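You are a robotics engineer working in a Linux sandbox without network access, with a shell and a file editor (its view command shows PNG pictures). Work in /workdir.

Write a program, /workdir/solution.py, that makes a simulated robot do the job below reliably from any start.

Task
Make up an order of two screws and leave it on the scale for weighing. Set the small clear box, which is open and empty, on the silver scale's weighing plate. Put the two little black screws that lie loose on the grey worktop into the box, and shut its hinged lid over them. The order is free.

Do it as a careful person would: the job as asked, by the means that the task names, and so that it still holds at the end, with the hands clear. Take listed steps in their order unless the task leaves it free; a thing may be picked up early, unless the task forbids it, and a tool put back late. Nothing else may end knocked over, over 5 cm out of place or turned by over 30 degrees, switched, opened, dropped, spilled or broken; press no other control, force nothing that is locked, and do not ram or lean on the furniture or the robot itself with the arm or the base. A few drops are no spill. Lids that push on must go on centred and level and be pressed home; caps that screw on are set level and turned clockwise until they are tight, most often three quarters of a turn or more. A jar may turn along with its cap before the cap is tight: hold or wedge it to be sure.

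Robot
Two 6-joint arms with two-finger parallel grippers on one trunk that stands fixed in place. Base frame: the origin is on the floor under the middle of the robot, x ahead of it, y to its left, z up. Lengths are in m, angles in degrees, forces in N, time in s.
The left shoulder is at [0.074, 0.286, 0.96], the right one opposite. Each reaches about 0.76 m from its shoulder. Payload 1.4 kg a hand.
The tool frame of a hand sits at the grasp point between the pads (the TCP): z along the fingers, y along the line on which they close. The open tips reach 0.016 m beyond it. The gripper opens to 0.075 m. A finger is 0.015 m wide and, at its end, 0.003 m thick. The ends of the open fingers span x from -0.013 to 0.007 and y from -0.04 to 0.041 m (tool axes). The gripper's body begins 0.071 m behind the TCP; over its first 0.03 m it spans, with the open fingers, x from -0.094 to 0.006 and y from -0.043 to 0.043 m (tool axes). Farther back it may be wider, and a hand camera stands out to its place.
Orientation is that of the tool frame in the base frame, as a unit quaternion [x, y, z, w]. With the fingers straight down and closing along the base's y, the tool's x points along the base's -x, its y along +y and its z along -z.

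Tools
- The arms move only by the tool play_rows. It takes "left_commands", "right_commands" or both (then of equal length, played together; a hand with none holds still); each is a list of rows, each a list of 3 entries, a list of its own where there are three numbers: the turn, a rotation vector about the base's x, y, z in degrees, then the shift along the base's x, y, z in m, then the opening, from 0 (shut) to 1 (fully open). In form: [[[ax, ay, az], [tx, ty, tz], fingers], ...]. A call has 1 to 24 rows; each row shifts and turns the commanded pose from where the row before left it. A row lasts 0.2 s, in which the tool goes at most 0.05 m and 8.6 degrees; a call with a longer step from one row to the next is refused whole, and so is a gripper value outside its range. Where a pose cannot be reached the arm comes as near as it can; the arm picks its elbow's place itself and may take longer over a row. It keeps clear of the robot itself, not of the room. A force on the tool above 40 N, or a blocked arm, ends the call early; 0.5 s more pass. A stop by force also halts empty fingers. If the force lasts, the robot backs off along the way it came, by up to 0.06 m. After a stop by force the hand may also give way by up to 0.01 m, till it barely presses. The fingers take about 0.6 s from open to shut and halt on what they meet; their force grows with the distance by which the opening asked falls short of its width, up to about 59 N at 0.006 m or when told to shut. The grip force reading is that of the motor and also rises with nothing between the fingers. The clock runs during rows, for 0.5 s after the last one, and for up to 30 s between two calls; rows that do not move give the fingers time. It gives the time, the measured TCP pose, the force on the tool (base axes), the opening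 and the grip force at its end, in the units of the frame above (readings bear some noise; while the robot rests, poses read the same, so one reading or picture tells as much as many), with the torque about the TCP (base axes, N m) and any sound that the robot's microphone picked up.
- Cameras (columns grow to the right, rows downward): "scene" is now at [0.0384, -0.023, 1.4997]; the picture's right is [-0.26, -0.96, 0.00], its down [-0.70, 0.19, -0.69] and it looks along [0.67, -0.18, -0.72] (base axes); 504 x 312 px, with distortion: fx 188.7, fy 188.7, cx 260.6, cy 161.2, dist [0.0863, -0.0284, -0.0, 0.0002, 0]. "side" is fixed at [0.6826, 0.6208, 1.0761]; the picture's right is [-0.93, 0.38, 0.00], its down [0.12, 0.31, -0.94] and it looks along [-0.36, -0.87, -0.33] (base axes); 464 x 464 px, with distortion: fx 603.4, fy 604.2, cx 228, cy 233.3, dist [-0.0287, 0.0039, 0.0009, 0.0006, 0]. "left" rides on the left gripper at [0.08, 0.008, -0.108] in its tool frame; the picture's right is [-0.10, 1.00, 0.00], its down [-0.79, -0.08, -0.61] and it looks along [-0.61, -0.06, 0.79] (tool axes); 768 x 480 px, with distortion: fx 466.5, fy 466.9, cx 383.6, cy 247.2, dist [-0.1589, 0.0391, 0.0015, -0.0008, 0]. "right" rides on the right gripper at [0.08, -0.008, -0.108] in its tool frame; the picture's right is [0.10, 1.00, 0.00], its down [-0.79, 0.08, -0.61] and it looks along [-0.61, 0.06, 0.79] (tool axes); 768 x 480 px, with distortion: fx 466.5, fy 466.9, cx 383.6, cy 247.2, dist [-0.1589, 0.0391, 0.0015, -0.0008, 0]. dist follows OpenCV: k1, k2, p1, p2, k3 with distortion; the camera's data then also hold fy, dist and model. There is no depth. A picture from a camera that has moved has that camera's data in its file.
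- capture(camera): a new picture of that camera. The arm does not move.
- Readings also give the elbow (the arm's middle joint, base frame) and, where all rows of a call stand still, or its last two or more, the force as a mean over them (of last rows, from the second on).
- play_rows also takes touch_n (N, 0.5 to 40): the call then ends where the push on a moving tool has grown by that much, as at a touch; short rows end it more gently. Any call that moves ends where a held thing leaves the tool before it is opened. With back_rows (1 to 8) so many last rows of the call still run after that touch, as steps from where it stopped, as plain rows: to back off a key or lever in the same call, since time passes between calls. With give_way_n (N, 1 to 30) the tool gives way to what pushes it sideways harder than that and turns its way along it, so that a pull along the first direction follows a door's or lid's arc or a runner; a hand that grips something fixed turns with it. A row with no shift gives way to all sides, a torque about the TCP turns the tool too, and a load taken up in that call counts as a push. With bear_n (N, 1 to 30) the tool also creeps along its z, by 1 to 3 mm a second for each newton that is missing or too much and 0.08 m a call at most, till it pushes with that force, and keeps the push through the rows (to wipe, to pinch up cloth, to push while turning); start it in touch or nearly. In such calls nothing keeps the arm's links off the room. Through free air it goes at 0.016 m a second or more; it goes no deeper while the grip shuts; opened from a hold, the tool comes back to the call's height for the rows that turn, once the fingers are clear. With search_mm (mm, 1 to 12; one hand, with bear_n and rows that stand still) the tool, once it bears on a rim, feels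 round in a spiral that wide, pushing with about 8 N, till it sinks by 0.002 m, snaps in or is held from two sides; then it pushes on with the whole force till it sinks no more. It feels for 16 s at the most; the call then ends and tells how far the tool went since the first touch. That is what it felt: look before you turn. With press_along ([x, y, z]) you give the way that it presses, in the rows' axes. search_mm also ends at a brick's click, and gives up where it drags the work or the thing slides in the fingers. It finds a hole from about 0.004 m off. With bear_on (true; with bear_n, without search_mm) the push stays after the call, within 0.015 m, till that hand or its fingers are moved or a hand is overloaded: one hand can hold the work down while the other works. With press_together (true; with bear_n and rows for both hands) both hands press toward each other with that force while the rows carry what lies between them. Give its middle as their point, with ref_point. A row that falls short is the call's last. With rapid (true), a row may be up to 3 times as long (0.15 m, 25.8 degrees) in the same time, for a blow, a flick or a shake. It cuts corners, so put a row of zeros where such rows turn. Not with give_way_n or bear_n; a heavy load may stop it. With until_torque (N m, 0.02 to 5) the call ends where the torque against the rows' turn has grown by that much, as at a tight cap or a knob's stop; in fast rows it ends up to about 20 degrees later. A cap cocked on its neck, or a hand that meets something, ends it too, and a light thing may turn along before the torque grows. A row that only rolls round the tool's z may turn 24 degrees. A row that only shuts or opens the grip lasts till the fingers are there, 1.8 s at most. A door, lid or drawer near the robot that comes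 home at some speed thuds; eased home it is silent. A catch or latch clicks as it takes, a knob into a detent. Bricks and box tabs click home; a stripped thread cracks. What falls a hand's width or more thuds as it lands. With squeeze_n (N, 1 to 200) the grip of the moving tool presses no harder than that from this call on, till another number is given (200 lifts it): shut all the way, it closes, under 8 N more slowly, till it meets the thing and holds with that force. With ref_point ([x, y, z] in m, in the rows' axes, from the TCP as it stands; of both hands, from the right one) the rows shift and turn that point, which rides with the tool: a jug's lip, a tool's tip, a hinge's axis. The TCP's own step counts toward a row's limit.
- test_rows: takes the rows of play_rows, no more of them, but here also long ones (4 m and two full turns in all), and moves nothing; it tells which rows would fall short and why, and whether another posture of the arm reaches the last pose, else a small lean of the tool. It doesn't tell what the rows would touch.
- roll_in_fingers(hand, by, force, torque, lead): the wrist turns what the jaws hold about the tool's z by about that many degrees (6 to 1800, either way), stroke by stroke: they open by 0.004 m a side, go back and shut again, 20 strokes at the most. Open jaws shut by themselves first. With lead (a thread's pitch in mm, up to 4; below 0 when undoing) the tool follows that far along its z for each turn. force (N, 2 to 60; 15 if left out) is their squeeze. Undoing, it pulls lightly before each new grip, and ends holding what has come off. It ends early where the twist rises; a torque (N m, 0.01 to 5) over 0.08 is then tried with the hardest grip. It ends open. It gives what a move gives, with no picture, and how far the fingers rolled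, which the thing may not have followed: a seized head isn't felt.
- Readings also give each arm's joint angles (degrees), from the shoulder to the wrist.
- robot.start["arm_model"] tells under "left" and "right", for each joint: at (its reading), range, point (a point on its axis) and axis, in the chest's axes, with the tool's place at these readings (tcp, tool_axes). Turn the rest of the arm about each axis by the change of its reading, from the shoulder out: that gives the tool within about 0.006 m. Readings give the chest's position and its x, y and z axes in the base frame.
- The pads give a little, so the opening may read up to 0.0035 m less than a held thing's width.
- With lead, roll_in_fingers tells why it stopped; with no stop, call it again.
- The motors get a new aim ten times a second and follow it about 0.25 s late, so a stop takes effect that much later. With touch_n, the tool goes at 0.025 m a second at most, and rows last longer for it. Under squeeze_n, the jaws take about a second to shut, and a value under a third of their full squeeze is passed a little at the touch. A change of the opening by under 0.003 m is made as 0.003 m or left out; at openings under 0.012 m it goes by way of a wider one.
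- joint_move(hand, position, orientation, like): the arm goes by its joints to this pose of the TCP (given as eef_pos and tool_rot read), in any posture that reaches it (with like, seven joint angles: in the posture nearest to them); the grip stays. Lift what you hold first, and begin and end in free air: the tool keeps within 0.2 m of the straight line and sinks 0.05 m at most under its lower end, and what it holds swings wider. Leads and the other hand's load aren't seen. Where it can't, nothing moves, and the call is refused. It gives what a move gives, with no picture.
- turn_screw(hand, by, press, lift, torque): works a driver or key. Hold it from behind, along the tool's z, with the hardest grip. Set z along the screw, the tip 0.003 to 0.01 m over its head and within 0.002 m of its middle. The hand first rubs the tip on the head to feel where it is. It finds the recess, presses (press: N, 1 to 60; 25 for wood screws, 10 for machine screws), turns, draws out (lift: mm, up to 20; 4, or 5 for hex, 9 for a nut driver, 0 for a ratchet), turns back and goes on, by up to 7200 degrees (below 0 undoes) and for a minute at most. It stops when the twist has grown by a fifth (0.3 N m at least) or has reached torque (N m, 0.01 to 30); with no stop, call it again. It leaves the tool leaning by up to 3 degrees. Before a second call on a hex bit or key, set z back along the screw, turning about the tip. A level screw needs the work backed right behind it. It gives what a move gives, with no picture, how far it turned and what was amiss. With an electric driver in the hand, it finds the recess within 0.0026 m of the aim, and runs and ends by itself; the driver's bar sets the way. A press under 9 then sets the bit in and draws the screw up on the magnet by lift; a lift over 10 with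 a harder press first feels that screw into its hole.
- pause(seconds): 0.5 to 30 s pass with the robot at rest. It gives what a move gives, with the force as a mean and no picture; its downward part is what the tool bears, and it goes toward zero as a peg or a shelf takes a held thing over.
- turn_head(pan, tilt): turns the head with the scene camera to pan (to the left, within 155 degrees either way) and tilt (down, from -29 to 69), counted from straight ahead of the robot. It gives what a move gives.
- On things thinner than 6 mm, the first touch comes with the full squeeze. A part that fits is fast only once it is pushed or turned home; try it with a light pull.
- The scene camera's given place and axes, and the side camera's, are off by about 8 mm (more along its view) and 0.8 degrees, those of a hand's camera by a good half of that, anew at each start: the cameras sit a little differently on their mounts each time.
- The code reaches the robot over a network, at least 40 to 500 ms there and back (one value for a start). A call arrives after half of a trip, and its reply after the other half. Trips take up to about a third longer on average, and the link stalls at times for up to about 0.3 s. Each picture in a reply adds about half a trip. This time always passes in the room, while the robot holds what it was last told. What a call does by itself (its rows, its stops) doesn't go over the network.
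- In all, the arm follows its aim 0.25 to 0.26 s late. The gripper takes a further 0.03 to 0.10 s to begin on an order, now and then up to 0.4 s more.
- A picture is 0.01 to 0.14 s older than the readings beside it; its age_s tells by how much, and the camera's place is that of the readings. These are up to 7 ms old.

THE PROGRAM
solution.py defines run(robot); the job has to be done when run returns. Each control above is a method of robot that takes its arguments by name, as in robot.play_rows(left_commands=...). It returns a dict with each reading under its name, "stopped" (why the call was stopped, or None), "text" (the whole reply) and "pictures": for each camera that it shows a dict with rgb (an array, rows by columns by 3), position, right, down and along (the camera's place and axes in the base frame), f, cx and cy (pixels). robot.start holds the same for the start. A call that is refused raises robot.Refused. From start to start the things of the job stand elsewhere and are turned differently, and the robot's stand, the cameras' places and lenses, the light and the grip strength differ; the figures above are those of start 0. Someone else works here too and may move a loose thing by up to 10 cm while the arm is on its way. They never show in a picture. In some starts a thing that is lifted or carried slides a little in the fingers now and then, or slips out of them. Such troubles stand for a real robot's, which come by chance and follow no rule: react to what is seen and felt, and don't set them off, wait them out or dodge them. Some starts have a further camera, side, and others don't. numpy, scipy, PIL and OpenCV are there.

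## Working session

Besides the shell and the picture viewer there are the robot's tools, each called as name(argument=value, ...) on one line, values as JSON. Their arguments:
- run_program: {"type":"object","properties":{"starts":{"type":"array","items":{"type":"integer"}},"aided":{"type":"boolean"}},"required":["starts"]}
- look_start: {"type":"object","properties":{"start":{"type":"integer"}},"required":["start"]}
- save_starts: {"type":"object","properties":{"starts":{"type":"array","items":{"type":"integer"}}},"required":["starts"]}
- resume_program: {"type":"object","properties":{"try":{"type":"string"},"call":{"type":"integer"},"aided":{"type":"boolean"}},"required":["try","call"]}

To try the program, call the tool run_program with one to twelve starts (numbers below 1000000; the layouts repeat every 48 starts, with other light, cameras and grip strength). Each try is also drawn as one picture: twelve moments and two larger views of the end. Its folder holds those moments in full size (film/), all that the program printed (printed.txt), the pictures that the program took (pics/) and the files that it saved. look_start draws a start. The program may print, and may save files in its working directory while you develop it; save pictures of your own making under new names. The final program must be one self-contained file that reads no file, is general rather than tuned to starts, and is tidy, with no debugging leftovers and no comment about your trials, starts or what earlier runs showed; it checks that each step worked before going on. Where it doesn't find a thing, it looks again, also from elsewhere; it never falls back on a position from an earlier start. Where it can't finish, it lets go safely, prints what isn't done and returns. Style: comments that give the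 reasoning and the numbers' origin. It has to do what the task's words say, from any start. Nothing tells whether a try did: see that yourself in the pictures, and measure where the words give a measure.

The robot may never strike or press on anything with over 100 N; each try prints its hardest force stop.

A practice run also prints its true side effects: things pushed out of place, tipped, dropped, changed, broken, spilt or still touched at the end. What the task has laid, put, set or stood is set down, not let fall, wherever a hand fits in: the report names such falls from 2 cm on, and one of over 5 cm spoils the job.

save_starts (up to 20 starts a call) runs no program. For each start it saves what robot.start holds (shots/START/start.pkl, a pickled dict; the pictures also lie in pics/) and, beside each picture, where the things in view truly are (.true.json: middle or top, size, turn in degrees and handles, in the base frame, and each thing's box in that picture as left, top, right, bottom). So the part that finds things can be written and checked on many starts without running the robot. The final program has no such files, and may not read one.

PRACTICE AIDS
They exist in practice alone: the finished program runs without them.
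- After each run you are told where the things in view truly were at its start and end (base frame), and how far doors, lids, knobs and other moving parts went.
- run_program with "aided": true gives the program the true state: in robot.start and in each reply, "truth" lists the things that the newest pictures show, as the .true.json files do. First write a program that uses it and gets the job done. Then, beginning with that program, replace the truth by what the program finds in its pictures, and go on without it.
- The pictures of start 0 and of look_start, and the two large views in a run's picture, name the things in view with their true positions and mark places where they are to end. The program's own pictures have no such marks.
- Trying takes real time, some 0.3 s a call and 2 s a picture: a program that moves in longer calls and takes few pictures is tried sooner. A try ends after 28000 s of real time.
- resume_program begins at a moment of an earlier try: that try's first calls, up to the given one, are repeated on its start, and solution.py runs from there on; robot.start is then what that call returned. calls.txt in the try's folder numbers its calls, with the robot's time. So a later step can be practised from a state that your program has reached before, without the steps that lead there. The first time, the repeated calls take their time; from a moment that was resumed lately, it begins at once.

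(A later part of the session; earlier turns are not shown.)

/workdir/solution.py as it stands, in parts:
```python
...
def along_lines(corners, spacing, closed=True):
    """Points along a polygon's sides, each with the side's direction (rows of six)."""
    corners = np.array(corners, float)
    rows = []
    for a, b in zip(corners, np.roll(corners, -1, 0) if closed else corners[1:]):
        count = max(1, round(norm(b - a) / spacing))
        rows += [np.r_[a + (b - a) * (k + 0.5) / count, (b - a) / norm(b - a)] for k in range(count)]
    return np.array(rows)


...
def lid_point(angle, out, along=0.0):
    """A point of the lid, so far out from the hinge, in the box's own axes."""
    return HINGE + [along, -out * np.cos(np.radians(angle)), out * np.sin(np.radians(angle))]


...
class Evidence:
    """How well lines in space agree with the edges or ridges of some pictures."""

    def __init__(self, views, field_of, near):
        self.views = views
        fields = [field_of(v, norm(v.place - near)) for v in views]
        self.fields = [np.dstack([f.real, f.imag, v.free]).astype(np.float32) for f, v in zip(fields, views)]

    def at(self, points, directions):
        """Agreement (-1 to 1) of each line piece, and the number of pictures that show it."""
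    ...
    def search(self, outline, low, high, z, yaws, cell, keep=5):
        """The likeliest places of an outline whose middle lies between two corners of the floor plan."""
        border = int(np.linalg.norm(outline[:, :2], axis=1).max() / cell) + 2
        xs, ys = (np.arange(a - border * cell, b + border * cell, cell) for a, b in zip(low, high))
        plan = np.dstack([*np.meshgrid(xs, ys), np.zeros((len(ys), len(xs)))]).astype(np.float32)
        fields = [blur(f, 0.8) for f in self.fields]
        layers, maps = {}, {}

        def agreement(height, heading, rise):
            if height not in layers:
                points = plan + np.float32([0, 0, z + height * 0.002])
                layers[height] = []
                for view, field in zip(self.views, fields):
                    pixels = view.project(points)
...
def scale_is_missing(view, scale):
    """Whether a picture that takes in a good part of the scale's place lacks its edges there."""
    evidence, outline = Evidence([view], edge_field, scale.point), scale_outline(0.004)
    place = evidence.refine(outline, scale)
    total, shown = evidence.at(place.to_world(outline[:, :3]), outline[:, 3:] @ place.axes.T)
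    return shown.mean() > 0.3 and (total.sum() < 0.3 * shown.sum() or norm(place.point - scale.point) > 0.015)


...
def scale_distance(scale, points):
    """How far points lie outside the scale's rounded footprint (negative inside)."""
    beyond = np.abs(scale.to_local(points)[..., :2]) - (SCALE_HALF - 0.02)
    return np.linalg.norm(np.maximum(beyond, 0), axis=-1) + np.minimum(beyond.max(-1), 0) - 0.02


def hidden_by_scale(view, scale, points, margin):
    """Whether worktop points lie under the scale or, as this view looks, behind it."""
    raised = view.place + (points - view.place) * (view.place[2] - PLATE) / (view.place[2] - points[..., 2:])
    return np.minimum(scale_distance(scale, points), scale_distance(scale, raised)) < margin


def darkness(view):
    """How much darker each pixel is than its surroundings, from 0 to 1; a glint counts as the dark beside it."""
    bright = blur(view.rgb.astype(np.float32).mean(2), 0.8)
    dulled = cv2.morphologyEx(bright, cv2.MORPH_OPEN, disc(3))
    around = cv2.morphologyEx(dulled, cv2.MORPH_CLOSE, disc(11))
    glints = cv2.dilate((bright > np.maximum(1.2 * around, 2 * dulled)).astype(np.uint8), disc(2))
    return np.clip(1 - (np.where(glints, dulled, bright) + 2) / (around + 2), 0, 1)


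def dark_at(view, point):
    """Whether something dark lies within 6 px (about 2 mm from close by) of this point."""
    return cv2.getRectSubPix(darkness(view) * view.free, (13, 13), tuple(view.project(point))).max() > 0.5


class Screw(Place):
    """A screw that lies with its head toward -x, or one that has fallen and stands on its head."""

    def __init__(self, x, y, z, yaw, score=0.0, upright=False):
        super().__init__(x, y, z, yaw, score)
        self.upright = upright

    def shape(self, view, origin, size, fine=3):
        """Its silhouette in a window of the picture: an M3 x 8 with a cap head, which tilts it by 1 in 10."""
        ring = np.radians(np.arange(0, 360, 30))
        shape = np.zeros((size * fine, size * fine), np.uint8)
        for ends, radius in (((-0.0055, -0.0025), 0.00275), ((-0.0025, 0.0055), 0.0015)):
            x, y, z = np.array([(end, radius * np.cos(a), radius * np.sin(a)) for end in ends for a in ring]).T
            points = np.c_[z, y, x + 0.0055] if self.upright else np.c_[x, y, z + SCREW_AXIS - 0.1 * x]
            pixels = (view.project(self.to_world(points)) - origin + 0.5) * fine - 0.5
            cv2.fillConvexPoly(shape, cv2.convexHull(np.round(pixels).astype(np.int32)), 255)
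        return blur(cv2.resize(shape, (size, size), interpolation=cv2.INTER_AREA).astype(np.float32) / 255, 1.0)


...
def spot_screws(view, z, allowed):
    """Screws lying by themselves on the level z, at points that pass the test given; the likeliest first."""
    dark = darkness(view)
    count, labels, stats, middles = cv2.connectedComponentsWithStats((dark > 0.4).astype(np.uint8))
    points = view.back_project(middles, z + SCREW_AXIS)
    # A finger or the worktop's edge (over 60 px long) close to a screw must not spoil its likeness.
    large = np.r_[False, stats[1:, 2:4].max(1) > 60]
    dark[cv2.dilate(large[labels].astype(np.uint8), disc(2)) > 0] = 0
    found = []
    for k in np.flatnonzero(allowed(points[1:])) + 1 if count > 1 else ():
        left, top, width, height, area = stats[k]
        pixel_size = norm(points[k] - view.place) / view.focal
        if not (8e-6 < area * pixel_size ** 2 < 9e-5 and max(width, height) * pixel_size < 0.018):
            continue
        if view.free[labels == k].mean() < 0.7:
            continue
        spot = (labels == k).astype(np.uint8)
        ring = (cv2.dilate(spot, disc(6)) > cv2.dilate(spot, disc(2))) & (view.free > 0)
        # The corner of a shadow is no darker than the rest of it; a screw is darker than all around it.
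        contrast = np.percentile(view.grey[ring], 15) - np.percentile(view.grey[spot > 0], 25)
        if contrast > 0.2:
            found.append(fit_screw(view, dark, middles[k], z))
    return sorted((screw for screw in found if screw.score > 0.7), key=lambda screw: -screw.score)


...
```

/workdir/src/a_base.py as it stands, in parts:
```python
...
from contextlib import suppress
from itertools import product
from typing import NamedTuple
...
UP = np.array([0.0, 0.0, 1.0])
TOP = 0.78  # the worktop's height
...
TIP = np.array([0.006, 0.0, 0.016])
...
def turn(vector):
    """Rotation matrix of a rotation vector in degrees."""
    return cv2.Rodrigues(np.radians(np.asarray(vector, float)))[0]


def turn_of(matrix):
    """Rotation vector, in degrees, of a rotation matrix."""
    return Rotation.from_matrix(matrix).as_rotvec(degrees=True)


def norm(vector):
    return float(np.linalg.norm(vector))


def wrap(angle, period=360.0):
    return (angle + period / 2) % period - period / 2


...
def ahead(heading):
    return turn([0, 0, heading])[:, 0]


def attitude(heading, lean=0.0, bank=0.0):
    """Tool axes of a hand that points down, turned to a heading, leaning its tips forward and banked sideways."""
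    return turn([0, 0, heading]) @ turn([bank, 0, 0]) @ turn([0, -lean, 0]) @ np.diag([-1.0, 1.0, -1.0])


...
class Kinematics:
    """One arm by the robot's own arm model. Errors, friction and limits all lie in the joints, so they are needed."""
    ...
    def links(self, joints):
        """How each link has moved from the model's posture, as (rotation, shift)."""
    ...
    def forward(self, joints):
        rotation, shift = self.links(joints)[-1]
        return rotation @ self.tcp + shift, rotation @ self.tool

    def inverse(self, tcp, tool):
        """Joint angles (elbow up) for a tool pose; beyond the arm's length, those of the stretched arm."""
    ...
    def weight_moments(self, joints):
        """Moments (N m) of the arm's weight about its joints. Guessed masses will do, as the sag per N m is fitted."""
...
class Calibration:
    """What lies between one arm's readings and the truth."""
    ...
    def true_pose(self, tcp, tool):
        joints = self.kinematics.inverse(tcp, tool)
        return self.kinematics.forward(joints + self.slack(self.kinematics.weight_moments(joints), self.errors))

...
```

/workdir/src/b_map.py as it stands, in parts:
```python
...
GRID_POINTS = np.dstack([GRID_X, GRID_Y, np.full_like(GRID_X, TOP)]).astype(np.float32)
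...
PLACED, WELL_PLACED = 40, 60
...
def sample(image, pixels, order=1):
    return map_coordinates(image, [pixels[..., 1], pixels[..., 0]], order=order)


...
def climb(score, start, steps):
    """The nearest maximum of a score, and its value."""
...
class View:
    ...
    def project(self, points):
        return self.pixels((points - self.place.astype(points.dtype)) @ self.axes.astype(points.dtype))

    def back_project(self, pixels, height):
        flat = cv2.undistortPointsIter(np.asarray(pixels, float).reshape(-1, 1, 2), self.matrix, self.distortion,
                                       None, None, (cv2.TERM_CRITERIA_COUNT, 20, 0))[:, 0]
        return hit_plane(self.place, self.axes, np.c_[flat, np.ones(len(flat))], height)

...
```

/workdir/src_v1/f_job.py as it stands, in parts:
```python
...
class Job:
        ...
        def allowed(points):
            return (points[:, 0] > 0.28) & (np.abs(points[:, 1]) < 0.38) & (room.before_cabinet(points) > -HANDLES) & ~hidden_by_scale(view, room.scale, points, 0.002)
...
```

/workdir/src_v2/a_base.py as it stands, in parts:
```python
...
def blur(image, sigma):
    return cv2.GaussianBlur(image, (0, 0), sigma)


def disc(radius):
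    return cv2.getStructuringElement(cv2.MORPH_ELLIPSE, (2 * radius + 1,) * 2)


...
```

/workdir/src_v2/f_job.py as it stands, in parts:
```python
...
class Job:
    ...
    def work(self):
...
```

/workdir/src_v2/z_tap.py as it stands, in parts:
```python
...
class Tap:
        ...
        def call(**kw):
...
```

```bash
cd /workdir && cat > src/c_find.py <<'E'


# ---- Finding the things ----

# The scale's own x axis points away from its display and tare button, which lie at the near end of its flat top.
PLATE = TOP + 0.018
SCALE_HALF, SCALE_CORNER = np.array([0.110, 0.085]), 0.02
PAN_MIDDLE, PAN_HALF = np.array([0.018, 0.0, 0.0]), np.array([0.070, 0.070])
DISPLAY_MIDDLE, DISPLAY_HALF = np.array([-0.086, 0.0]), np.array([0.0125, 0.0305])
BUTTON_MIDDLE, BUTTON_RADIUS = np.array([-0.086, -0.055]), 0.0085
# The box's own x axis runs along its hinge, which is on the side of +y. It is measured to the middle of its walls.
BOX_HALF, BOX_HEIGHT, BOX_FLOOR = np.array([0.0305, 0.0165]), 0.011, 0.003
HINGE = np.array([0.0, 0.017, 0.012])
LID_WIDTH, LID_OPEN = 0.034, 150.0
# An M3 x 8 with a cap head. Lying on its head's rim and its end, it has its middle 2.5 mm over the ground.
SCREW_LENGTH, SCREW_HEAD, SCREW_AXIS = 0.011, 0.0053, 0.0025
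# Corners of the part of the worktop in which the arms can work.
WORK_LOW, WORK_HIGH = np.array([0.28, -0.34]), np.array([0.76, 0.36])


class Place:
    """Where a thing stands: the point under its middle, its turn about the vertical, and how well it was seen."""

    def __init__(self, x, y, z, yaw, score=0.0):
        self.point, self.yaw, self.score = np.array([x, y, z]), wrap(yaw), score
        self.axes = turn([0, 0, yaw])

    def to_world(self, points):
        return np.asarray(points) @ self.axes.T + self.point

    def to_local(self, points):
        return (np.asarray(points) - self.point) @ self.axes

    def near(self, other, distance, angle=180.0):
        return norm(self.point - other.point) < distance and abs(wrap(self.yaw - other.yaw)) <= angle


def along_lines(corners, spacing, closed=True):
    """Points along a polygon's sides, each with the side's direction (rows of six)."""
    corners = np.array(corners, float)
    rows = []
    for a, b in zip(corners, np.roll(corners, -1, 0) if closed else corners[1:]):
        count = max(1, round(norm(b - a) / spacing))
        rows += [np.r_[a + (b - a) * (k + 0.5) / count, (b - a) / norm(b - a)] for k in range(count)]
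    return np.array(rows)


def rectangle(half, z, middle=(0, 0)):
    return [(middle[0] + i * half[0], middle[1] + j * half[1], z) for i, j in ((1, 1), (-1, 1), (-1, -1), (1, -1))]


def scale_outline(spacing):
    """The top's rim, and the display and button, which tell the front from the back and so count double."""
    corners = np.array([ahead(90 * k + angle) for k in range(4) for angle in (0, 30, 60, 90)]) * SCALE_CORNER
    rim = np.repeat(rectangle(SCALE_HALF - SCALE_CORNER, 0), 4, axis=0) + corners
    button = [np.r_[BUTTON_MIDDLE, 0] + BUTTON_RADIUS * ahead(angle) for angle in range(0, 360, 45)]
    return np.r_[along_lines(rim, spacing * 2), along_lines(rectangle(DISPLAY_HALF, 0, DISPLAY_MIDDLE), spacing),
                 along_lines(button, spacing)]


def lid_point(angle, out, along=0.0):
    """A point of the lid, so far out from the hinge, in the box's own axes."""
    return HINGE + [along, -out * np.cos(np.radians(angle)), out * np.sin(np.radians(angle))]


def tray_outline(spacing):
    """The walls' top and, since it shows more faintly, with fewer points their foot."""
    return np.r_[along_lines(rectangle(BOX_HALF, BOX_HEIGHT - 0.0005), spacing),
                 along_lines(rectangle(BOX_HALF, 0.0008), spacing * 1.5)]


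def lid_outline(angle, spacing):
    corners = [lid_point(angle, out, side * BOX_HALF[0])
               for out, side in ((0.001, 1), (LID_WIDTH, 1), (LID_WIDTH, -1), (0.001, -1))]
    return along_lines(corners, spacing, closed=False)


def box_outline(angle, spacing):
    return np.r_[tray_outline(spacing), lid_outline(angle, spacing)]


def edge_field(view, distance):
    """Edges as complex numbers: angle twice the edge's direction, strength up to 1 (half at 2.5 % a pixel)."""
    smooth = blur(view.grey, np.clip(0.0008 * view.focal / distance, 1.0, 2.5))
    slope = cv2.Sobel(smooth, -1, 1, 0) / 8 + 1j * cv2.Sobel(smooth, -1, 0, 1) / 8
    return -slope ** 2 / (np.abs(slope) ** 2 + 0.025 ** 2) * view.free


def ridge_field(view, distance):
    """The same for the clear box, whose edges show as bluish lines 1 mm wide or, in flat light, as faint steps."""
    sigma = np.clip(0.0005 * view.focal / distance, 1.1, 2.2)
    colours = np.log(view.rgb.astype(np.float32) + 10)
    smooth = blur(colours[..., 2] - 0.5 * colours[..., 0], sigma)
    xx, yy, xy = (cv2.Sobel(smooth, -1, *order) * sigma ** 2 / 4 for order in ((2, 0), (0, 2), (1, 1)))
    bend = (xx - yy) + 2j * xy
    slope = (cv2.Sobel(smooth, -1, 1, 0) + 1j * cv2.Sobel(smooth, -1, 0, 1)) * sigma / 8
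    field = bend * np.clip(-(xx + yy) / (np.abs(bend) + 1e-6), 0, 1) - 0.25 * slope ** 2 / (np.abs(slope) + 1e-6)
    return field / (np.abs(field) + 1e-6) * np.tanh(np.abs(field) / 0.012) * view.free


def agreement(values, step):
    """How well field values agree (-1 to 1) with lines whose direction in the picture is that complex step."""
    return ((values[..., 0] + 1j * values[..., 1]) * np.conj(step) / (step + 1e-9)).real


class Evidence:
    """How well lines in space agree with the edges or ridges of some pictures."""

    def __init__(self, views, field_of, near):
        self.views = views
        fields = [field_of(v, norm(v.place - near)) for v in views]
        self.fields = [np.dstack([f.real, f.imag, v.free]).astype(np.float32) for f, v in zip(fields, views)]

    def at(self, outline, place):
        """The summed agreement of each piece of an outline, and the number of pictures that show it."""
        points, directions = place.to_world(outline[:, :3]), outline[:, 3:] @ place.axes.T
        total, shown = 0, 0
        for view, field in zip(self.views, self.fields):
            pixels = view.project(points)
            step = view.project(points + 0.001 * directions) - pixels
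            values = np.stack([sample(field[..., k], pixels) for k in range(3)], -1)
            total = total + agreement(values, step[..., 0] + 1j * step[..., 1])
            shown = shown + values[..., 2]
        return total, shown

    def score(self, outline, place):
        """About the mean agreement. A piece that is in view but doesn't show counts against; a hidden one doesn't."""
        total, shown = self.at(outline, place)
        return np.mean((total - 0.1 * shown) / np.maximum(shown, 1) ** 0.7) / max(shown.max(), 1) ** 0.3

    def refine(self, outline, place):
        z = place.point[2]
        best, score = climb(lambda p: self.score(outline, Place(p[0], p[1], z, p[2])),
                            [*place.point[:2], place.yaw], [0.001, 0.001, 1.5])
        return Place(best[0], best[1], z, best[2], score)

    def search(self, outline, low, high, z, yaws, cell, keep=5):
        """The likeliest places of an outline whose middle lies between two corners of the floor plan.

        Each height (in steps of 2 mm) and direction (in steps of 15 degrees) of a piece gets one map of agreement
        over the floor plan. Trying a turn at all places then only takes adding up shifted maps.
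        """
        border = int(np.linalg.norm(outline[:, :2], axis=1).max() / cell) + 2
        xs, ys = (np.arange(a - border * cell, b + border * cell, cell) for a, b in zip(low, high))
        plan = np.dstack([*np.meshgrid(xs, ys), np.zeros((len(ys), len(xs)))]).astype(np.float32)
        fields = [blur(f, 0.8) for f in self.fields]

        @lru_cache(maxsize=None)
        def layer(height):
            points, looks = plan + np.float32([0, 0, z + height * 0.002]), []
            for view, field in zip(self.views, fields):
                pixels = view.project(points)
                steps = [(view.project(points + 0.002 * axis) - pixels).view(np.complex64)[..., 0]
                         for axis in np.eye(3, dtype=np.float32)]
                looks.append((cv2.remap(field, pixels, None, cv2.INTER_LINEAR), steps))
            return looks

        @lru_cache(maxsize=None)
        def piece_map(height, heading, rise):
            direction = turn([0, 0, heading * 15]) @ turn([0, -rise * 15, 0])[:, 0]
            summed, shown = 0, 0
            for values, steps in layer(height):
                summed = summed + agreement(values, sum(float(d) * s for d, s in zip(direction, steps)))
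                shown = shown + values[..., 2]
            return summed / np.maximum(shown, 1) ** 0.7

        rows, columns = len(ys) - 2 * border, len(xs) - 2 * border
        found = []
        for yaw in yaws:
            axes, total = turn([0, 0, yaw]), np.zeros((rows, columns), np.float32)
            for point, along in zip(outline[:, :3] @ axes.T, outline[:, 3:] @ axes.T):
                upward = round(np.degrees(np.arcsin(along[2])) / 15)
                around = round(np.degrees(np.arctan2(along[1], along[0])) / 15) % (24 if upward else 12)
                j, i = np.round(point[:2] / cell).astype(int) + border
                total += piece_map(round(point[2] / 0.002), around, upward)[i:i + rows, j:j + columns]
            _, peak, _, (j, i) = cv2.minMaxLoc(total)
            found.append(Place(xs[j + border], ys[i + border], z, yaw, peak))
        distinct = []
        for place in sorted(found, key=lambda p: -p.score):
            if not any(place.near(other, 4 * cell, 10) for other in distinct):
                distinct.append(place)
        return distinct[:keep]


def find_scale(views):
    """The scale's likeliest place. Steps of 3 degrees and 2 mm keep its rim within about an edge's width."""
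    evidence = Evidence(views, edge_field, np.r_[(WORK_LOW + WORK_HIGH) / 2, PLATE])
    guesses = evidence.search(scale_outline(0.008), WORK_LOW + 0.08, WORK_HIGH - 0.08, PLATE, range(0, 360, 3), 0.002)
    return max((evidence.refine(scale_outline(0.004), g) for g in guesses), key=lambda p: p.score)


def scale_is_missing(view, scale):
    """Whether a picture that takes in a good part of the scale's place lacks its edges there."""
    evidence, outline = Evidence([view], edge_field, scale.point), scale_outline(0.004)
    place = evidence.refine(outline, scale)
    total, shown = evidence.at(outline, place)
    return shown.mean() > 0.3 and (total.sum() < 0.3 * shown.sum() or not place.near(scale, 0.015))


def find_box(views, low, high, z, angle):
    """Places on the level z that may be the box with its lid at that angle, the likeliest first."""
    evidence = Evidence(views, ridge_field, np.r_[(low + high) / 2, z])
    guesses = evidence.search(box_outline(angle, 0.006), low, high, z, range(0, 360, 4), 0.0015)
    return sorted((evidence.refine(box_outline(angle, 0.003), g) for g in guesses), key=lambda p: -p.score)


def refind_box(view, box, reach, angles):
    """The box within that reach and 24 degrees of its last place, and which of these lid angles fits best."""
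    evidence = Evidence([view], ridge_field, box.point)
    outline = box_outline(angles[0], 0.005) if len(angles) == 1 else tray_outline(0.004)
    low, high = box.point[:2] - reach, box.point[:2] + reach
    fits = []
    for guess in evidence.search(outline, low, high, box.point[2], box.yaw + np.arange(-24, 25, 3), 0.001, 3):
        tray = evidence.refine(outline, guess)
        angle = angles[np.argmax([evidence.score(lid_outline(a, 0.003), tray) for a in angles])]
        fits.append((evidence.refine(box_outline(angle, 0.003), tray), angle))
    return max(fits, key=lambda fit: fit[0].score)


def scale_distance(scale, points):
    """How far points lie outside the scale's rounded footprint (negative inside)."""
    beyond = np.abs(scale.to_local(points)[..., :2]) - (SCALE_HALF - SCALE_CORNER)
    return np.linalg.norm(np.maximum(beyond, 0), axis=-1) + np.minimum(beyond.max(-1), 0) - SCALE_CORNER


def hidden_by_scale(view, scale, points, margin):
    """Whether worktop points lie under the scale or, as this view looks, behind it."""
    raised = view.place + (points - view.place) * (view.place[2] - PLATE) / (view.place[2] - points[..., 2:])
    return np.minimum(scale_distance(scale, points), scale_distance(scale, raised)) < margin


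def cabinet_feet(view, scale):
    """In every fourth row of the floor plan, the nearest point that is clearly bluer than the worktop."""
    pixels = view.project(GRID_POINTS)
    colours = blur(np.log(view.rgb.astype(np.float32) + 6), 1.0)
    blueness = cv2.remap(colours[..., 2] - colours[..., 0], pixels, None, cv2.INTER_LINEAR)
    blue = blueness > np.median(blueness[view.worktop]) + 0.35
    # The scale's top mirrors the cabinet, and the box's edges are bluish too, but thinner than 5 mm.
    blue &= cv2.remap(view.free, pixels, None, cv2.INTER_NEAREST) > 0
    blue &= ~hidden_by_scale(view, scale, GRID_POINTS, 0.004)
    blue = cv2.morphologyEx(blue.astype(np.uint8), cv2.MORPH_OPEN, np.ones((5, 5), np.uint8)) > 0
    rows = np.flatnonzero(blue.any(1))[::4]
    return [GRID_POINTS[i, j] for i, j in zip(rows, blue[rows].argmax(1))]


def find_cabinet(views, scale):
    """The foot of the blue parts cabinet's front, its x axis pointing into the cabinet; None if it isn't seen."""
    feet = np.array([foot for view in views if view.matches >= WELL_PLACED for foot in cabinet_feet(view, scale)])
    if len(feet) < 15:
        return None
    # The front is the line with the most points within 5 mm behind it and the fewest before it.
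    fronts = []
    for yaw in np.arange(-60, 60.1, 0.5):
        depths = np.sort(feet @ ahead(yaw))
        support = np.searchsorted(depths, depths + 0.005) - np.arange(len(depths)) * 1.5
        fronts.append(Place(*ahead(yaw)[:2] * depths[support.argmax()], TOP, yaw, support.max()))
    best = max(fronts, key=lambda front: front.score)
    if best.score < 12:
        return None
    local = best.to_local(feet)
    (depth, slope), _ = climb(lambda p: np.exp(-((local[:, 0] - p[0] - p[1] * local[:, 1]) / 0.002) ** 2).sum(),
                              [0.002, 0], [0.001, 0.005])
    return Place(*best.to_world([depth, 0, 0]), best.yaw - np.degrees(slope))


def darkness(view):
    """How much darker each pixel is than its surroundings, from 0 to 1; a glint counts as the dark beside it."""
    bright = blur(view.rgb.astype(np.float32).mean(2), 0.8)
    dulled = cv2.morphologyEx(bright, cv2.MORPH_OPEN, disc(3))
    around = cv2.morphologyEx(dulled, cv2.MORPH_CLOSE, disc(11))  # just wider than a screw's head at the fingertips
    glints = cv2.dilate((bright > np.maximum(1.2 * around, 2 * dulled)).astype(np.uint8), disc(2))
    return np.clip(1 - (np.where(glints, dulled, bright) + 2) / (around + 2), 0, 1)


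def dark_at(view, point):
    """Whether something dark lies within 6 px (about 2 mm from close by) of this point."""
    return cv2.getRectSubPix(darkness(view) * view.free, (13, 13), tuple(view.project(point))).max() > 0.5


class Screw(Place):
    """A screw that lies with its head toward -x, or one that has fallen and stands on its head."""

    def __init__(self, x, y, z, yaw, score=0.0, upright=False):
        super().__init__(x, y, z, yaw, score)
        self.upright = upright

    def shape(self, view, origin, size, fine=3):
        """Its silhouette in a window of the picture: head and shank, which the head tilts by 1 in 10."""
        ring = np.radians(np.arange(0, 360, 30))
        shape = np.zeros((size * fine, size * fine), np.uint8)
        for ends, radius in (((-0.0055, -0.0025), 0.00275), ((-0.0025, 0.0055), 0.0015)):
            x, y, z = np.array([(end, radius * np.cos(a), radius * np.sin(a)) for end in ends for a in ring]).T
            points = np.c_[z, y, x + SCREW_LENGTH / 2] if self.upright else np.c_[x, y, z + SCREW_AXIS - 0.1 * x]
            pixels = (view.project(self.to_world(points)) - origin + 0.5) * fine - 0.5
            cv2.fillConvexPoly(shape, cv2.convexHull(np.round(pixels).astype(np.int32)), 255)
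        return blur(cv2.resize(shape, (size, size), interpolation=cv2.INTER_AREA).astype(np.float32) / 255, 1.0)


def fit_screw(view, dark, pixel, z):
    """The screw that best explains a dark spot, in a window of 18 mm; its score is the likeness, up to 1."""
    half = int(0.009 * view.focal / norm(view.back_project([pixel], z)[0] - view.place)) + 3
    slack = half // 2 + 1
    origin = np.round(pixel) - half
    window = cv2.getRectSubPix(dark, (2 * (half + slack) + 1,) * 2, tuple((origin + half).astype(float)))

    def fit(yaw, upright=False):
        height = z + (SCREW_LENGTH / 2 if upright else SCREW_AXIS)
        guess = Screw(*view.back_project([pixel], height)[0, :2], z, yaw, upright=upright)
        likeness = cv2.matchTemplate(window, guess.shape(view, origin, 2 * half + 1), cv2.TM_CCOEFF_NORMED)
        _, score, _, shift = cv2.minMaxLoc(likeness)
        return Screw(*view.back_project([pixel + np.array(shift) - slack], height)[0, :2], z, yaw, score, upright)

    rough = max(map(fit, range(0, 360, 20)), key=lambda screw: screw.score)
    lying = max([rough] + [fit(rough.yaw + by) for by in (-10, -5, 5, 10)], key=lambda screw: screw.score)
    # A standing screw looks much like one that lies along the line of sight, and is far rarer.
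    standing = fit(0, upright=True)
    return standing if standing.score > lying.score + 0.03 else lying


def spot_screws(view, z, allowed):
    """Screws lying by themselves on the level z, at points that pass the test given; the likeliest first."""
    dark = darkness(view)
    count, labels, stats, middles = cv2.connectedComponentsWithStats((dark > 0.4).astype(np.uint8))
    points = view.back_project(middles, z + SCREW_AXIS)
    # A finger or the worktop's edge (over 60 px long) close to a screw must not spoil its likeness.
    large = np.r_[False, stats[1:, 2:4].max(1) > 60]
    dark[cv2.dilate(large[labels].astype(np.uint8), disc(2)) > 0] = 0
    found = []
    for k in np.flatnonzero(allowed(points[1:])) + 1 if count > 1 else ():
        # A screw covers 24 mm2 end on and 40 mm2 from the side; glints take from that, and its shadow adds to it.
        _, _, width, height, area = stats[k]
        pixel_size = norm(points[k] - view.place) / view.focal
        if not (8e-6 < area * pixel_size ** 2 < 9e-5 and max(width, height) * pixel_size < 0.018):
            continue
        spot = (labels == k).astype(np.uint8)
        ring = (cv2.dilate(spot, disc(6)) > cv2.dilate(spot, disc(2))) & (view.free > 0)
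        if view.free[spot > 0].mean() < 0.7 or not ring.any():
            continue
        # The corner of a shadow is no darker than the rest of it; a screw is darker than all around it.
        contrast = np.percentile(view.grey[ring], 15) - np.percentile(view.grey[spot > 0], 25)
        if contrast > 0.2:
            found.append(fit_screw(view, dark, middles[k], z))
    return sorted((screw for screw in found if screw.score > 0.7), key=lambda screw: -screw.score)
E
sed -i 's/^from itertools import product/from functools import lru_cache\nfrom itertools import product/' src/a_base.py
cat > src/d_arm.py <<'E'


# ---- Moving an arm ----

FULL_GAP = 0.075
# The drawers' pull tabs stand out from the cabinet's front, in three rows.
TAB_REACH, TAB_HEIGHTS = 0.015, TOP + np.array([0.057, 0.154, 0.252])
# Under this elbow angle the arm is so straight that a small step of the hand is a large swing of the elbow.
STRETCHED = 50
# How far a joint trails its aim: a part of its own (degrees), and a part that grows with its load (degrees per N m).
# These are measured typical values; Arm.follow learns the rest as it goes.
FRICTION, LOAD_FRICTION = np.array([0.22, 0.0, 0.1, 0.3, 0.25, 0.25]), 0.075
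# Corners of a finger (tool axes, y counted from the pad's face), then of the gripper's body and a ball about the
# camera (tool axes and radius).
FINGER_HULL = np.array([(6, 2.5, 16), (-5, 2.5, 16), (6, 4.7, 4), (-16, 4, 5), (6, 6.7, -8), (-24, 6, -7),
                        (6, 11, -20), (-42, 9, -15), (6, 19, -34), (-65, 14, -32), (8, 27, -48), (8, 27, -66),
                        (-100, 20, -55)]) * 1e-3
BODY_HULL = np.array([*product((-100, 6), (-45, 45), (-70, -110), (0,)), (88, 0, -117, 25)]) * 1e-3


class Stuck(Exception):
    """The job can't go on."""


class Setback(Exception):
    """A step went wrong; the job takes stock and tries again."""


class Pose(NamedTuple):
    """Where the fingertips are, how the hand stands (see attitude) and how far it is open."""
    tip: np.ndarray
    heading: float
    lean: float
    bank: float = 0.0
    gap: float = FULL_GAP

    @property
    def tool(self):
        return attitude(self.heading, self.lean, self.bank)

    def shifted(self, by):
        return self._replace(tip=self.tip + by)

    def raised(self, by):
        return self.shifted(by * UP)

    def backed(self, by):
        return self.shifted(-by * self.tool[:, 2])

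    def steps_to(self, goal, pace, turn_pace=7.0):
        """Evenly spaced poses from this one (left out) to the goal, all with the goal's gap."""
        turned = norm(turn_of(goal.tool @ self.tool.T))
        count = int(max(norm(goal.tip - self.tip) / pace, turned / turn_pace)) + 1
        return [Pose(*(a + (b - a) * (k + 1) / count for a, b in zip(self[:4], goal)), goal.gap) for k in range(count)]


def block_distance(points, middle, half):
    return (np.abs(points - middle) - half).max(-1)


def box_distance(box, lid, points):
    """How far points lie outside the box, and outside the space under its lid at that angle."""
    local, (_, out, high) = box.to_local(points), lid_point(lid, LID_WIDTH)
    under_lid = block_distance(local, [0, (out + HINGE[1]) / 2, 0], [BOX_HALF[0], abs(out - HINGE[1]) / 2, high])
    return np.minimum(block_distance(local, 0, [*BOX_HALF, BOX_HEIGHT]), under_lid)


class Room:
    """What is known of the things that the arms must keep clear of, and whether the lid's catch was heard."""

    def __init__(self):
        self.scale = self.cabinet = self.box = None
        self.lid, self.clicked = LID_OPEN, False

    def height_over(self, points, mind_box):
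        """How far points are from the worktop, the scale and, if it is to be minded, the box."""
        spare = points[:, 2] - TOP
        if self.scale:
            spare = np.minimum(spare, np.maximum(scale_distance(self.scale, points), points[:, 2] - PLATE))
        if self.box and mind_box:
            spare = np.minimum(spare, box_distance(self.box, self.lid, points) - 0.001)
        return spare

    def before_cabinet(self, points, radii=0.0):
        """How far balls are before the tabs. Between their rows a hand may go nearer, but it counts as a tight fit."""
        if self.cabinet is None:
            return np.ones(len(points))
        face = -self.cabinet.to_local(points)[:, 0] - radii
        from_tab = np.abs(points[:, 2:] - TAB_HEIGHTS).min(1) - radii
        between_tabs = face - TAB_REACH * np.clip(1.6 - from_tab / 0.015, 0, 1)
        return np.maximum(face - TAB_REACH, np.minimum(between_tabs, 0.002))


class Arm:
    """Moves one hand's fingertips to true places, and takes its pictures."""

    def __init__(self, robot, name, room):
        self.robot, self.name, self.room, self.reply = robot, name, room, robot.start
        self.side = 1 if name == "left" else -1
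        self.kinematics = Kinematics(robot.start["arm_model"][name], np.array(robot.start["chest position"]))
        self.calibration = Calibration(self.kinematics, robot.start["pictures"][name], *self.reading())
        self.shoulder = self.kinematics.points[0]
        self.aim = self.reading()  # the commanded pose, from which the next rows count
        self.lag_errors = np.zeros((2, 6))
        self.offset = np.zeros(3)  # where the last picture showed the fingertips, less where the calibration has them
        self.load = np.zeros((0, 3))  # corners of the box in the hand (tool axes, from the fingertips)
        self.pose = self.measured()
        # Straight before its own shoulder and 18 cm over the worktop, a hand is clear of the work and the other arm.
        self.parking = Pose(np.array([0.28, 0.30 * self.side, TOP + 0.18]), 0, 0)

    def reading(self):
        return (np.array(self.reply[self.name + "_eef_pos"]),
                Rotation.from_quat(self.reply[self.name + "_tool_rot"]).as_matrix())

    def gap(self):
        return self.reply[self.name + "_finger_gap"]

    def squeeze(self):
        return self.reply[self.name + "_finger_force"]

    def picture(self):
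        return self.robot.capture(camera=self.name)["pictures"][self.name]

    def measured(self):
        """The hand's true pose, as far as readings, calibration and the last picture tell it."""
        tcp, tool = self.calibration.true_pose(*self.reading())
        heading, bank, pitch = Rotation.from_matrix(tool * [-1, 1, -1]).as_euler("ZXY", degrees=True)
        return Pose(tcp + tool @ TIP + self.offset, heading, -pitch, bank, self.gap())

    def bearing(self, point):
        """The heading that points from the shoulder to this point."""
        return np.degrees(np.arctan2(*(point - self.shoulder)[1::-1]))

    def joints_for(self, pose):
        return self.calibration.joints_for(pose.tip - self.offset - pose.tool @ TIP, pose.tool)

    def hull(self, pose, joints):
        """Balls (middles and radii) that outline the hand, its load, the wrist and its motor."""
        kinematics, tool, finger = self.kinematics, pose.tool, FINGER_HULL + [0, pose.gap / 2, 0]
        local = np.r_[finger, finger * [1, -1, 1], BODY_HULL[:, :3]] - TIP
        # The hand's turn may be 2 degrees off, which is 4 % of the distance from the fingertips.
        radii = np.r_[np.zeros(2 * len(finger)), BODY_HULL[:, 3]] + 0.04 * np.linalg.norm(local, axis=1)
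        wrist = pose.tip + tool @ (kinematics.tool.T @ (kinematics.wrist - kinematics.tcp) - TIP)
        motor = wrist - 0.07 * kinematics.links(joints)[4][0] @ kinematics.axes[4]
        return (np.r_[np.r_[local, self.load] @ tool.T + pose.tip, [wrist, motor]],
                np.r_[radii, np.zeros(len(self.load)), 0.05, 0.052])

    def spare(self, pose, mind_box=True, grace=0.0):
        """How much room a pose leaves: over the things below, before the cabinet, and in the joints' ranges.

        A degree counts as a millimetre. Under 30 degrees the elbow no longer lands the hand well, and under 26 its
        friction alone reads as a force that stops the arm.
        """
        joints = self.joints_for(pose)
        points, radii = self.hull(pose, joints)
        limits = np.r_[joints - self.kinematics.range[:, 0], self.kinematics.range[:, 1] - joints]
        return np.array([(self.room.height_over(points + grace * UP, mind_box) - radii).min(),
                         self.room.before_cabinet(points, radii).min(),
                         0.001 * min(limits.min(), (joints[2] - 30) / 2, 3 * (joints[2] - 26))])

    def strain(self, *poses):
        """A cost: nothing with 10 mm to spare, and steeply more once there is none. Fingertips may touch down."""
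        spare = np.min([self.spare(pose, mind_box=False, grace=0.01) for pose in poses], axis=0) / 0.01
        return float(np.sum(3 * np.clip(1 - spare, 0, None) ** 2 + 30 * np.clip(-spare, 0, None)))

    def lag_limits(self, joints):
        """How far each joint's aim must lie under or over its reading before the joint moves."""
        friction = FRICTION + LOAD_FRICTION * np.abs(self.kinematics.weight_moments(joints))
        return np.sort([-friction, friction] + self.lag_errors, axis=0)

    def follow(self, goals, pace=0.03, push=False, **options):
        """Take the hand through these poses in straight lines, at that pace a row; push if it may touch something.

        Each joint's aim leads by its friction on the side to which it moves, so that the hand itself arrives. The
        lead changes sides six times as fast as the joint moves: at once for a real move, but not for a mere tremble.
        """
        kinematics = self.kinematics
        joints = kinematics.inverse(*self.reading())
        lag = kinematics.inverse(*self.aim) - joints
        rows, last, swung = [], self.measured(), 0
        for goal in goals:
            for pose in last.steps_to(goal, pace):
                wanted = self.joints_for(pose)
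                limits = self.lag_limits(wanted)
                # A stretched elbow follows slowly and would pull the hand off its line, so it gets 2 degrees a row.
                swing = abs(min(wanted[2], STRETCHED) - min(joints[2], STRETCHED))
                lag, joints = np.clip(lag + 6 * (wanted - joints), *limits), wanted
                rows += self.rows_to(*kinematics.forward(joints + lag), pose.gap, swing / 2)
                swung += swing
            last = goal
        self.pose = last
        self.play(rows, **options)
        if not push:
            if swung > 4:
                self.reply = self.robot.pause(seconds=1.5)
            # A joint that was sliding to the end now rests by just its friction off its aim: learn a part of that.
            trailing = joints + lag - kinematics.inverse(*self.reading())
            self.lag_errors += 0.4 * (lag == limits) * np.clip(trailing - limits, -0.6, 0.6)

    def rows_to(self, tcp, tool, gap, slow=0.0):
        """More than slow rows that bring the aim to this pose, each within the robot's 0.05 m and 8.6 degrees."""
        shift, rotation = tcp - self.aim[0], turn_of(tool @ self.aim[1].T)
        count = int(max(norm(shift) / 0.049, norm(rotation) / 8.5, slow)) + 1
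        self.aim = tcp, tool
        return [[(rotation / count).tolist(), (shift / count).tolist(), float(np.clip(gap / FULL_GAP, 0, 1))]] * count

    def play(self, rows, **options):
        """Play rows, 24 to a call. After a stop the robot counts on from where the hand is."""
        for first in range(0, len(rows), 24):
            self.reply = self.robot.play_rows(**{self.name + "_commands": rows[first:first + 24]}, **options)
            self.room.clicked |= "click" in (self.reply.get("heard") or "")
            if self.reply["stopped"]:
                self.aim = self.reading()
                self.pose = self.measured()._replace(gap=self.pose.gap)
                raise Setback(self.reply["stopped"])

    def settle(self, goal, within=0.0015, pace=0.01):
        """Go to a pose near by, and correct till the fingertips rest within that distance of it."""
        for _ in range(4):
            self.follow([goal], pace)
            if norm(self.measured().tip - goal.tip) < within:
                break

    def cleared(self, pose, needed):
        """The pose, moved up or back by 3 mm at a time till it has the room needed."""
        for _ in range(40):
            low, cramped, limited = self.spare(pose) < needed
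            if low:
                pose = pose.raised(0.003)
            elif cramped:
                pose = pose.shifted(-0.003 * self.room.cabinet.axes[:, 0])
            elif limited and self.joints_for(pose)[2] < STRETCHED:
                pose = pose.shifted(-0.003 * ahead(self.bearing(pose.tip)))
            else:
                break
        return pose

    def travel(self, goal, pace=0.03):
        """Go straight to the goal, but bend the way wherever it would come too near to something.

        A moving hand strays by about 10 mm, so it keeps 15 mm away. It goes no higher than that: what slips from the
        fingers bounces about as far as it falls.
        """
        start, way = self.measured(), []
        ends = [(end.tip, self.spare(end) - 0.001) for end in (start, goal)]
        # From or to a stretched arm the fingertips dip, by up to 0.8 mm for each degree that the elbow lacks.
        dip = 0.0008 * max([0] + [STRETCHED - self.joints_for(end)[2] for end in (start, goal)])
        for pose in start.steps_to(goal, 0.02):
            # No more room is asked than the ends have, but the height over things grows with the distance from them.
            needed = [spare + [0.5 * norm(pose.tip - tip), 0, 0] for tip, spare in ends]
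            way.append(self.cleared(pose, np.min(needed + [[0.015 + dip, 0.015, 0.005]], axis=0)))
        self.follow(way, pace)

    def rise(self, height):
        """Lift the hand straight up, or back where a tab or the arm's length is in the way. Short lifts can stick."""
        start = self.measured()._replace(gap=self.pose.gap)
        if start.tip[2] < height:
            needed = np.minimum(self.spare(start), [-1, 0.003, 0.002]) - [0, 0.001, 0.0003]
            way = [self.cleared(pose, needed) for pose in start.steps_to(start.raised(height - start.tip[2]), 0.012)]
            self.follow(way, 0.02)
            if self.measured().tip[2] < height - 0.005:
                self.settle(way[-1], 0.005)

    def grip(self, gap, **options):
        """Open or shut the fingers. A thing that settles between them may end the call; the gap tells the outcome."""
        self.pose = self.pose._replace(gap=gap)
        with suppress(Setback):
            self.play(self.rows_to(*self.aim, gap), **options)

    def holds(self, width):
        """Whether a thing of that width is between the fingers. The pads give, so the gap may read a little less."""
        pressing = self.squeeze() > 2 or self.gap() > self.pose.gap + 0.002
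        return pressing and max(0.0008, 0.85 * width - 0.0005) < self.gap() < width + 0.0025
E
cat src/e_plan.py | sed -n 84,165p
```

```text
def plan_drop(arm, box, gap=0.016, taken=(), spots=DROP_SPOTS):
    """Lower a screw onto the box's middle line, away from the spots that are taken; the goal is its spot."""
    plans = []
    for along, (lean, cost) in product(spots, LEANS.items()):
        point = box.to_world([along, 0, DROP_HEIGHT])
        heading = arm.bearing(point)
        crowding = sum(6 * max(1 - abs(along - other) / 0.024, 0) ** 2 for other in taken)
        plans.append(Plan(cost + crowding, arm, Pose(point - 0.005 * ahead(heading), heading, lean, gap=gap), along))
    return cheapest(plans, lambda plan, _: working_strain(arm, plan.pose))


def slid(box):
    """Where the box stands once the fingers have pushed its lid upright."""
    return Place(*box.to_world(FOLD_SHIFT), box.yaw)


def fold_pose(level, box, gap):
    """The hand rolled about the tip of the finger at the box's front wall, lifting the one behind the lid."""
    side = np.sign(level.tool[:, 1] @ box.axes[:, 1])
    pose = level._replace(bank=side * FOLD_BANK, gap=gap)
    front = box.to_world([box.to_local(level.tip)[0], -BOX_HALF[1] - 0.001, 0])
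    return pose._replace(tip=front + side * pose.tool[:, 1] * gap / 2)


def plan_fold(arms, box, limit=TOO_COSTLY):
    """Take the box's front wall and the open lid's edge, 65 mm apart, between the fingers."""
    middle = box.to_world([0, 0.0155, 0])
    plans = []
    for arm, (lean, cost) in product(arms, LEANS.items()):
        heading = facing(arm, middle, box.yaw)
        pose = Pose(middle - 0.002 * ahead(heading), heading, lean)
        plans.append(Plan(cost + (wrap(heading - arm.bearing(middle)) / 50) ** 2, arm, pose))

    def strain(plan, _):
        folding = fold_pose(plan.pose, slid(box), 0.045)
        return working_strain(plan.arm, plan.pose, folding, folding.raised(0.03))
    return cheapest(plans, strain, limit)


def on_pan(scale, box, margin):
    corners = scale.to_local(box.to_world(rectangle(BOX_HALF, 0))) - PAN_MIDDLE
    return bool((np.abs(corners[:, :2]) < PAN_HALF - margin).all())


def crowds(box, plan):
    """Whether the open box is within 6 mm of the planned hand, or between its fingertips and its camera."""
    arm, pose = plan.arm, plan.pose
    points, radii = arm.hull(pose, arm.joints_for(pose))
    sight = np.linspace(pose.tip, pose.tip + pose.tool @ (arm.calibration.given_place - TIP), 20)
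    distances = box_distance(box, LID_OPEN, np.r_[points, sight])
    return (distances - np.r_[radii, np.zeros(len(sight))]).min() < 0.006


def plan_stand(arms, scale, box, make_way=None):
    """Where on the pan the box should stand: near the middle, and so that all later steps can be reached."""
    grips, stands = plan_grips(arms, box), []
    least = min([TOO_COSTLY] + [grip.cost for grip in grips])
    for x, y in product((0.028, 0.014, 0, -0.012, -0.022, -0.03), (-0.04, -0.028, -0.014, 0, 0.014, 0.028, 0.04)):
        point = scale.to_world(PAN_MIDDLE + [x, y, 0])
        # The box comes to rest up to 5 mm off its aim, so each arm is tried that much farther out.
        filling = np.mean([min(plan_drop(arm, Place(*point, arm.bearing(point)), spots=[0.005]).cost, 20)
                           for arm in ([make_way.arm] if make_way else arms)])
        for stand in (Place(*point, yaw) for yaw in range(0, 360, 15)):
            if on_pan(scale, stand, 0.008) and on_pan(scale, slid(stand), 0.008):
                off = norm((stand.point + slid(stand).point) / 2 - scale.to_world(PAN_MIDDLE))
                stands.append(Plan(least + filling + (off / 0.022) ** 2 + abs(wrap(stand.yaw - box.yaw)) / 200, goal=stand))

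    def strain(plan, limit):
        # For the same reason it is tried 5 mm nearer to a hand that needs the way.
        if make_way:
            toward = make_way.pose.tip - plan.goal.point
            if crowds(Place(*plan.goal.point + 0.005 * toward / norm(toward), plan.goal.yaw), make_way):
                return TOO_COSTLY
        folding = plan_fold(arms, plan.goal, limit).cost
        if box.point[2] == TOP:
            folding = min(folding, SECOND_CARRY)
        return folding + plan_carry(grips, box, plan.goal, limit + least - folding).cost - least
    return cheapest(stands, strain)
```

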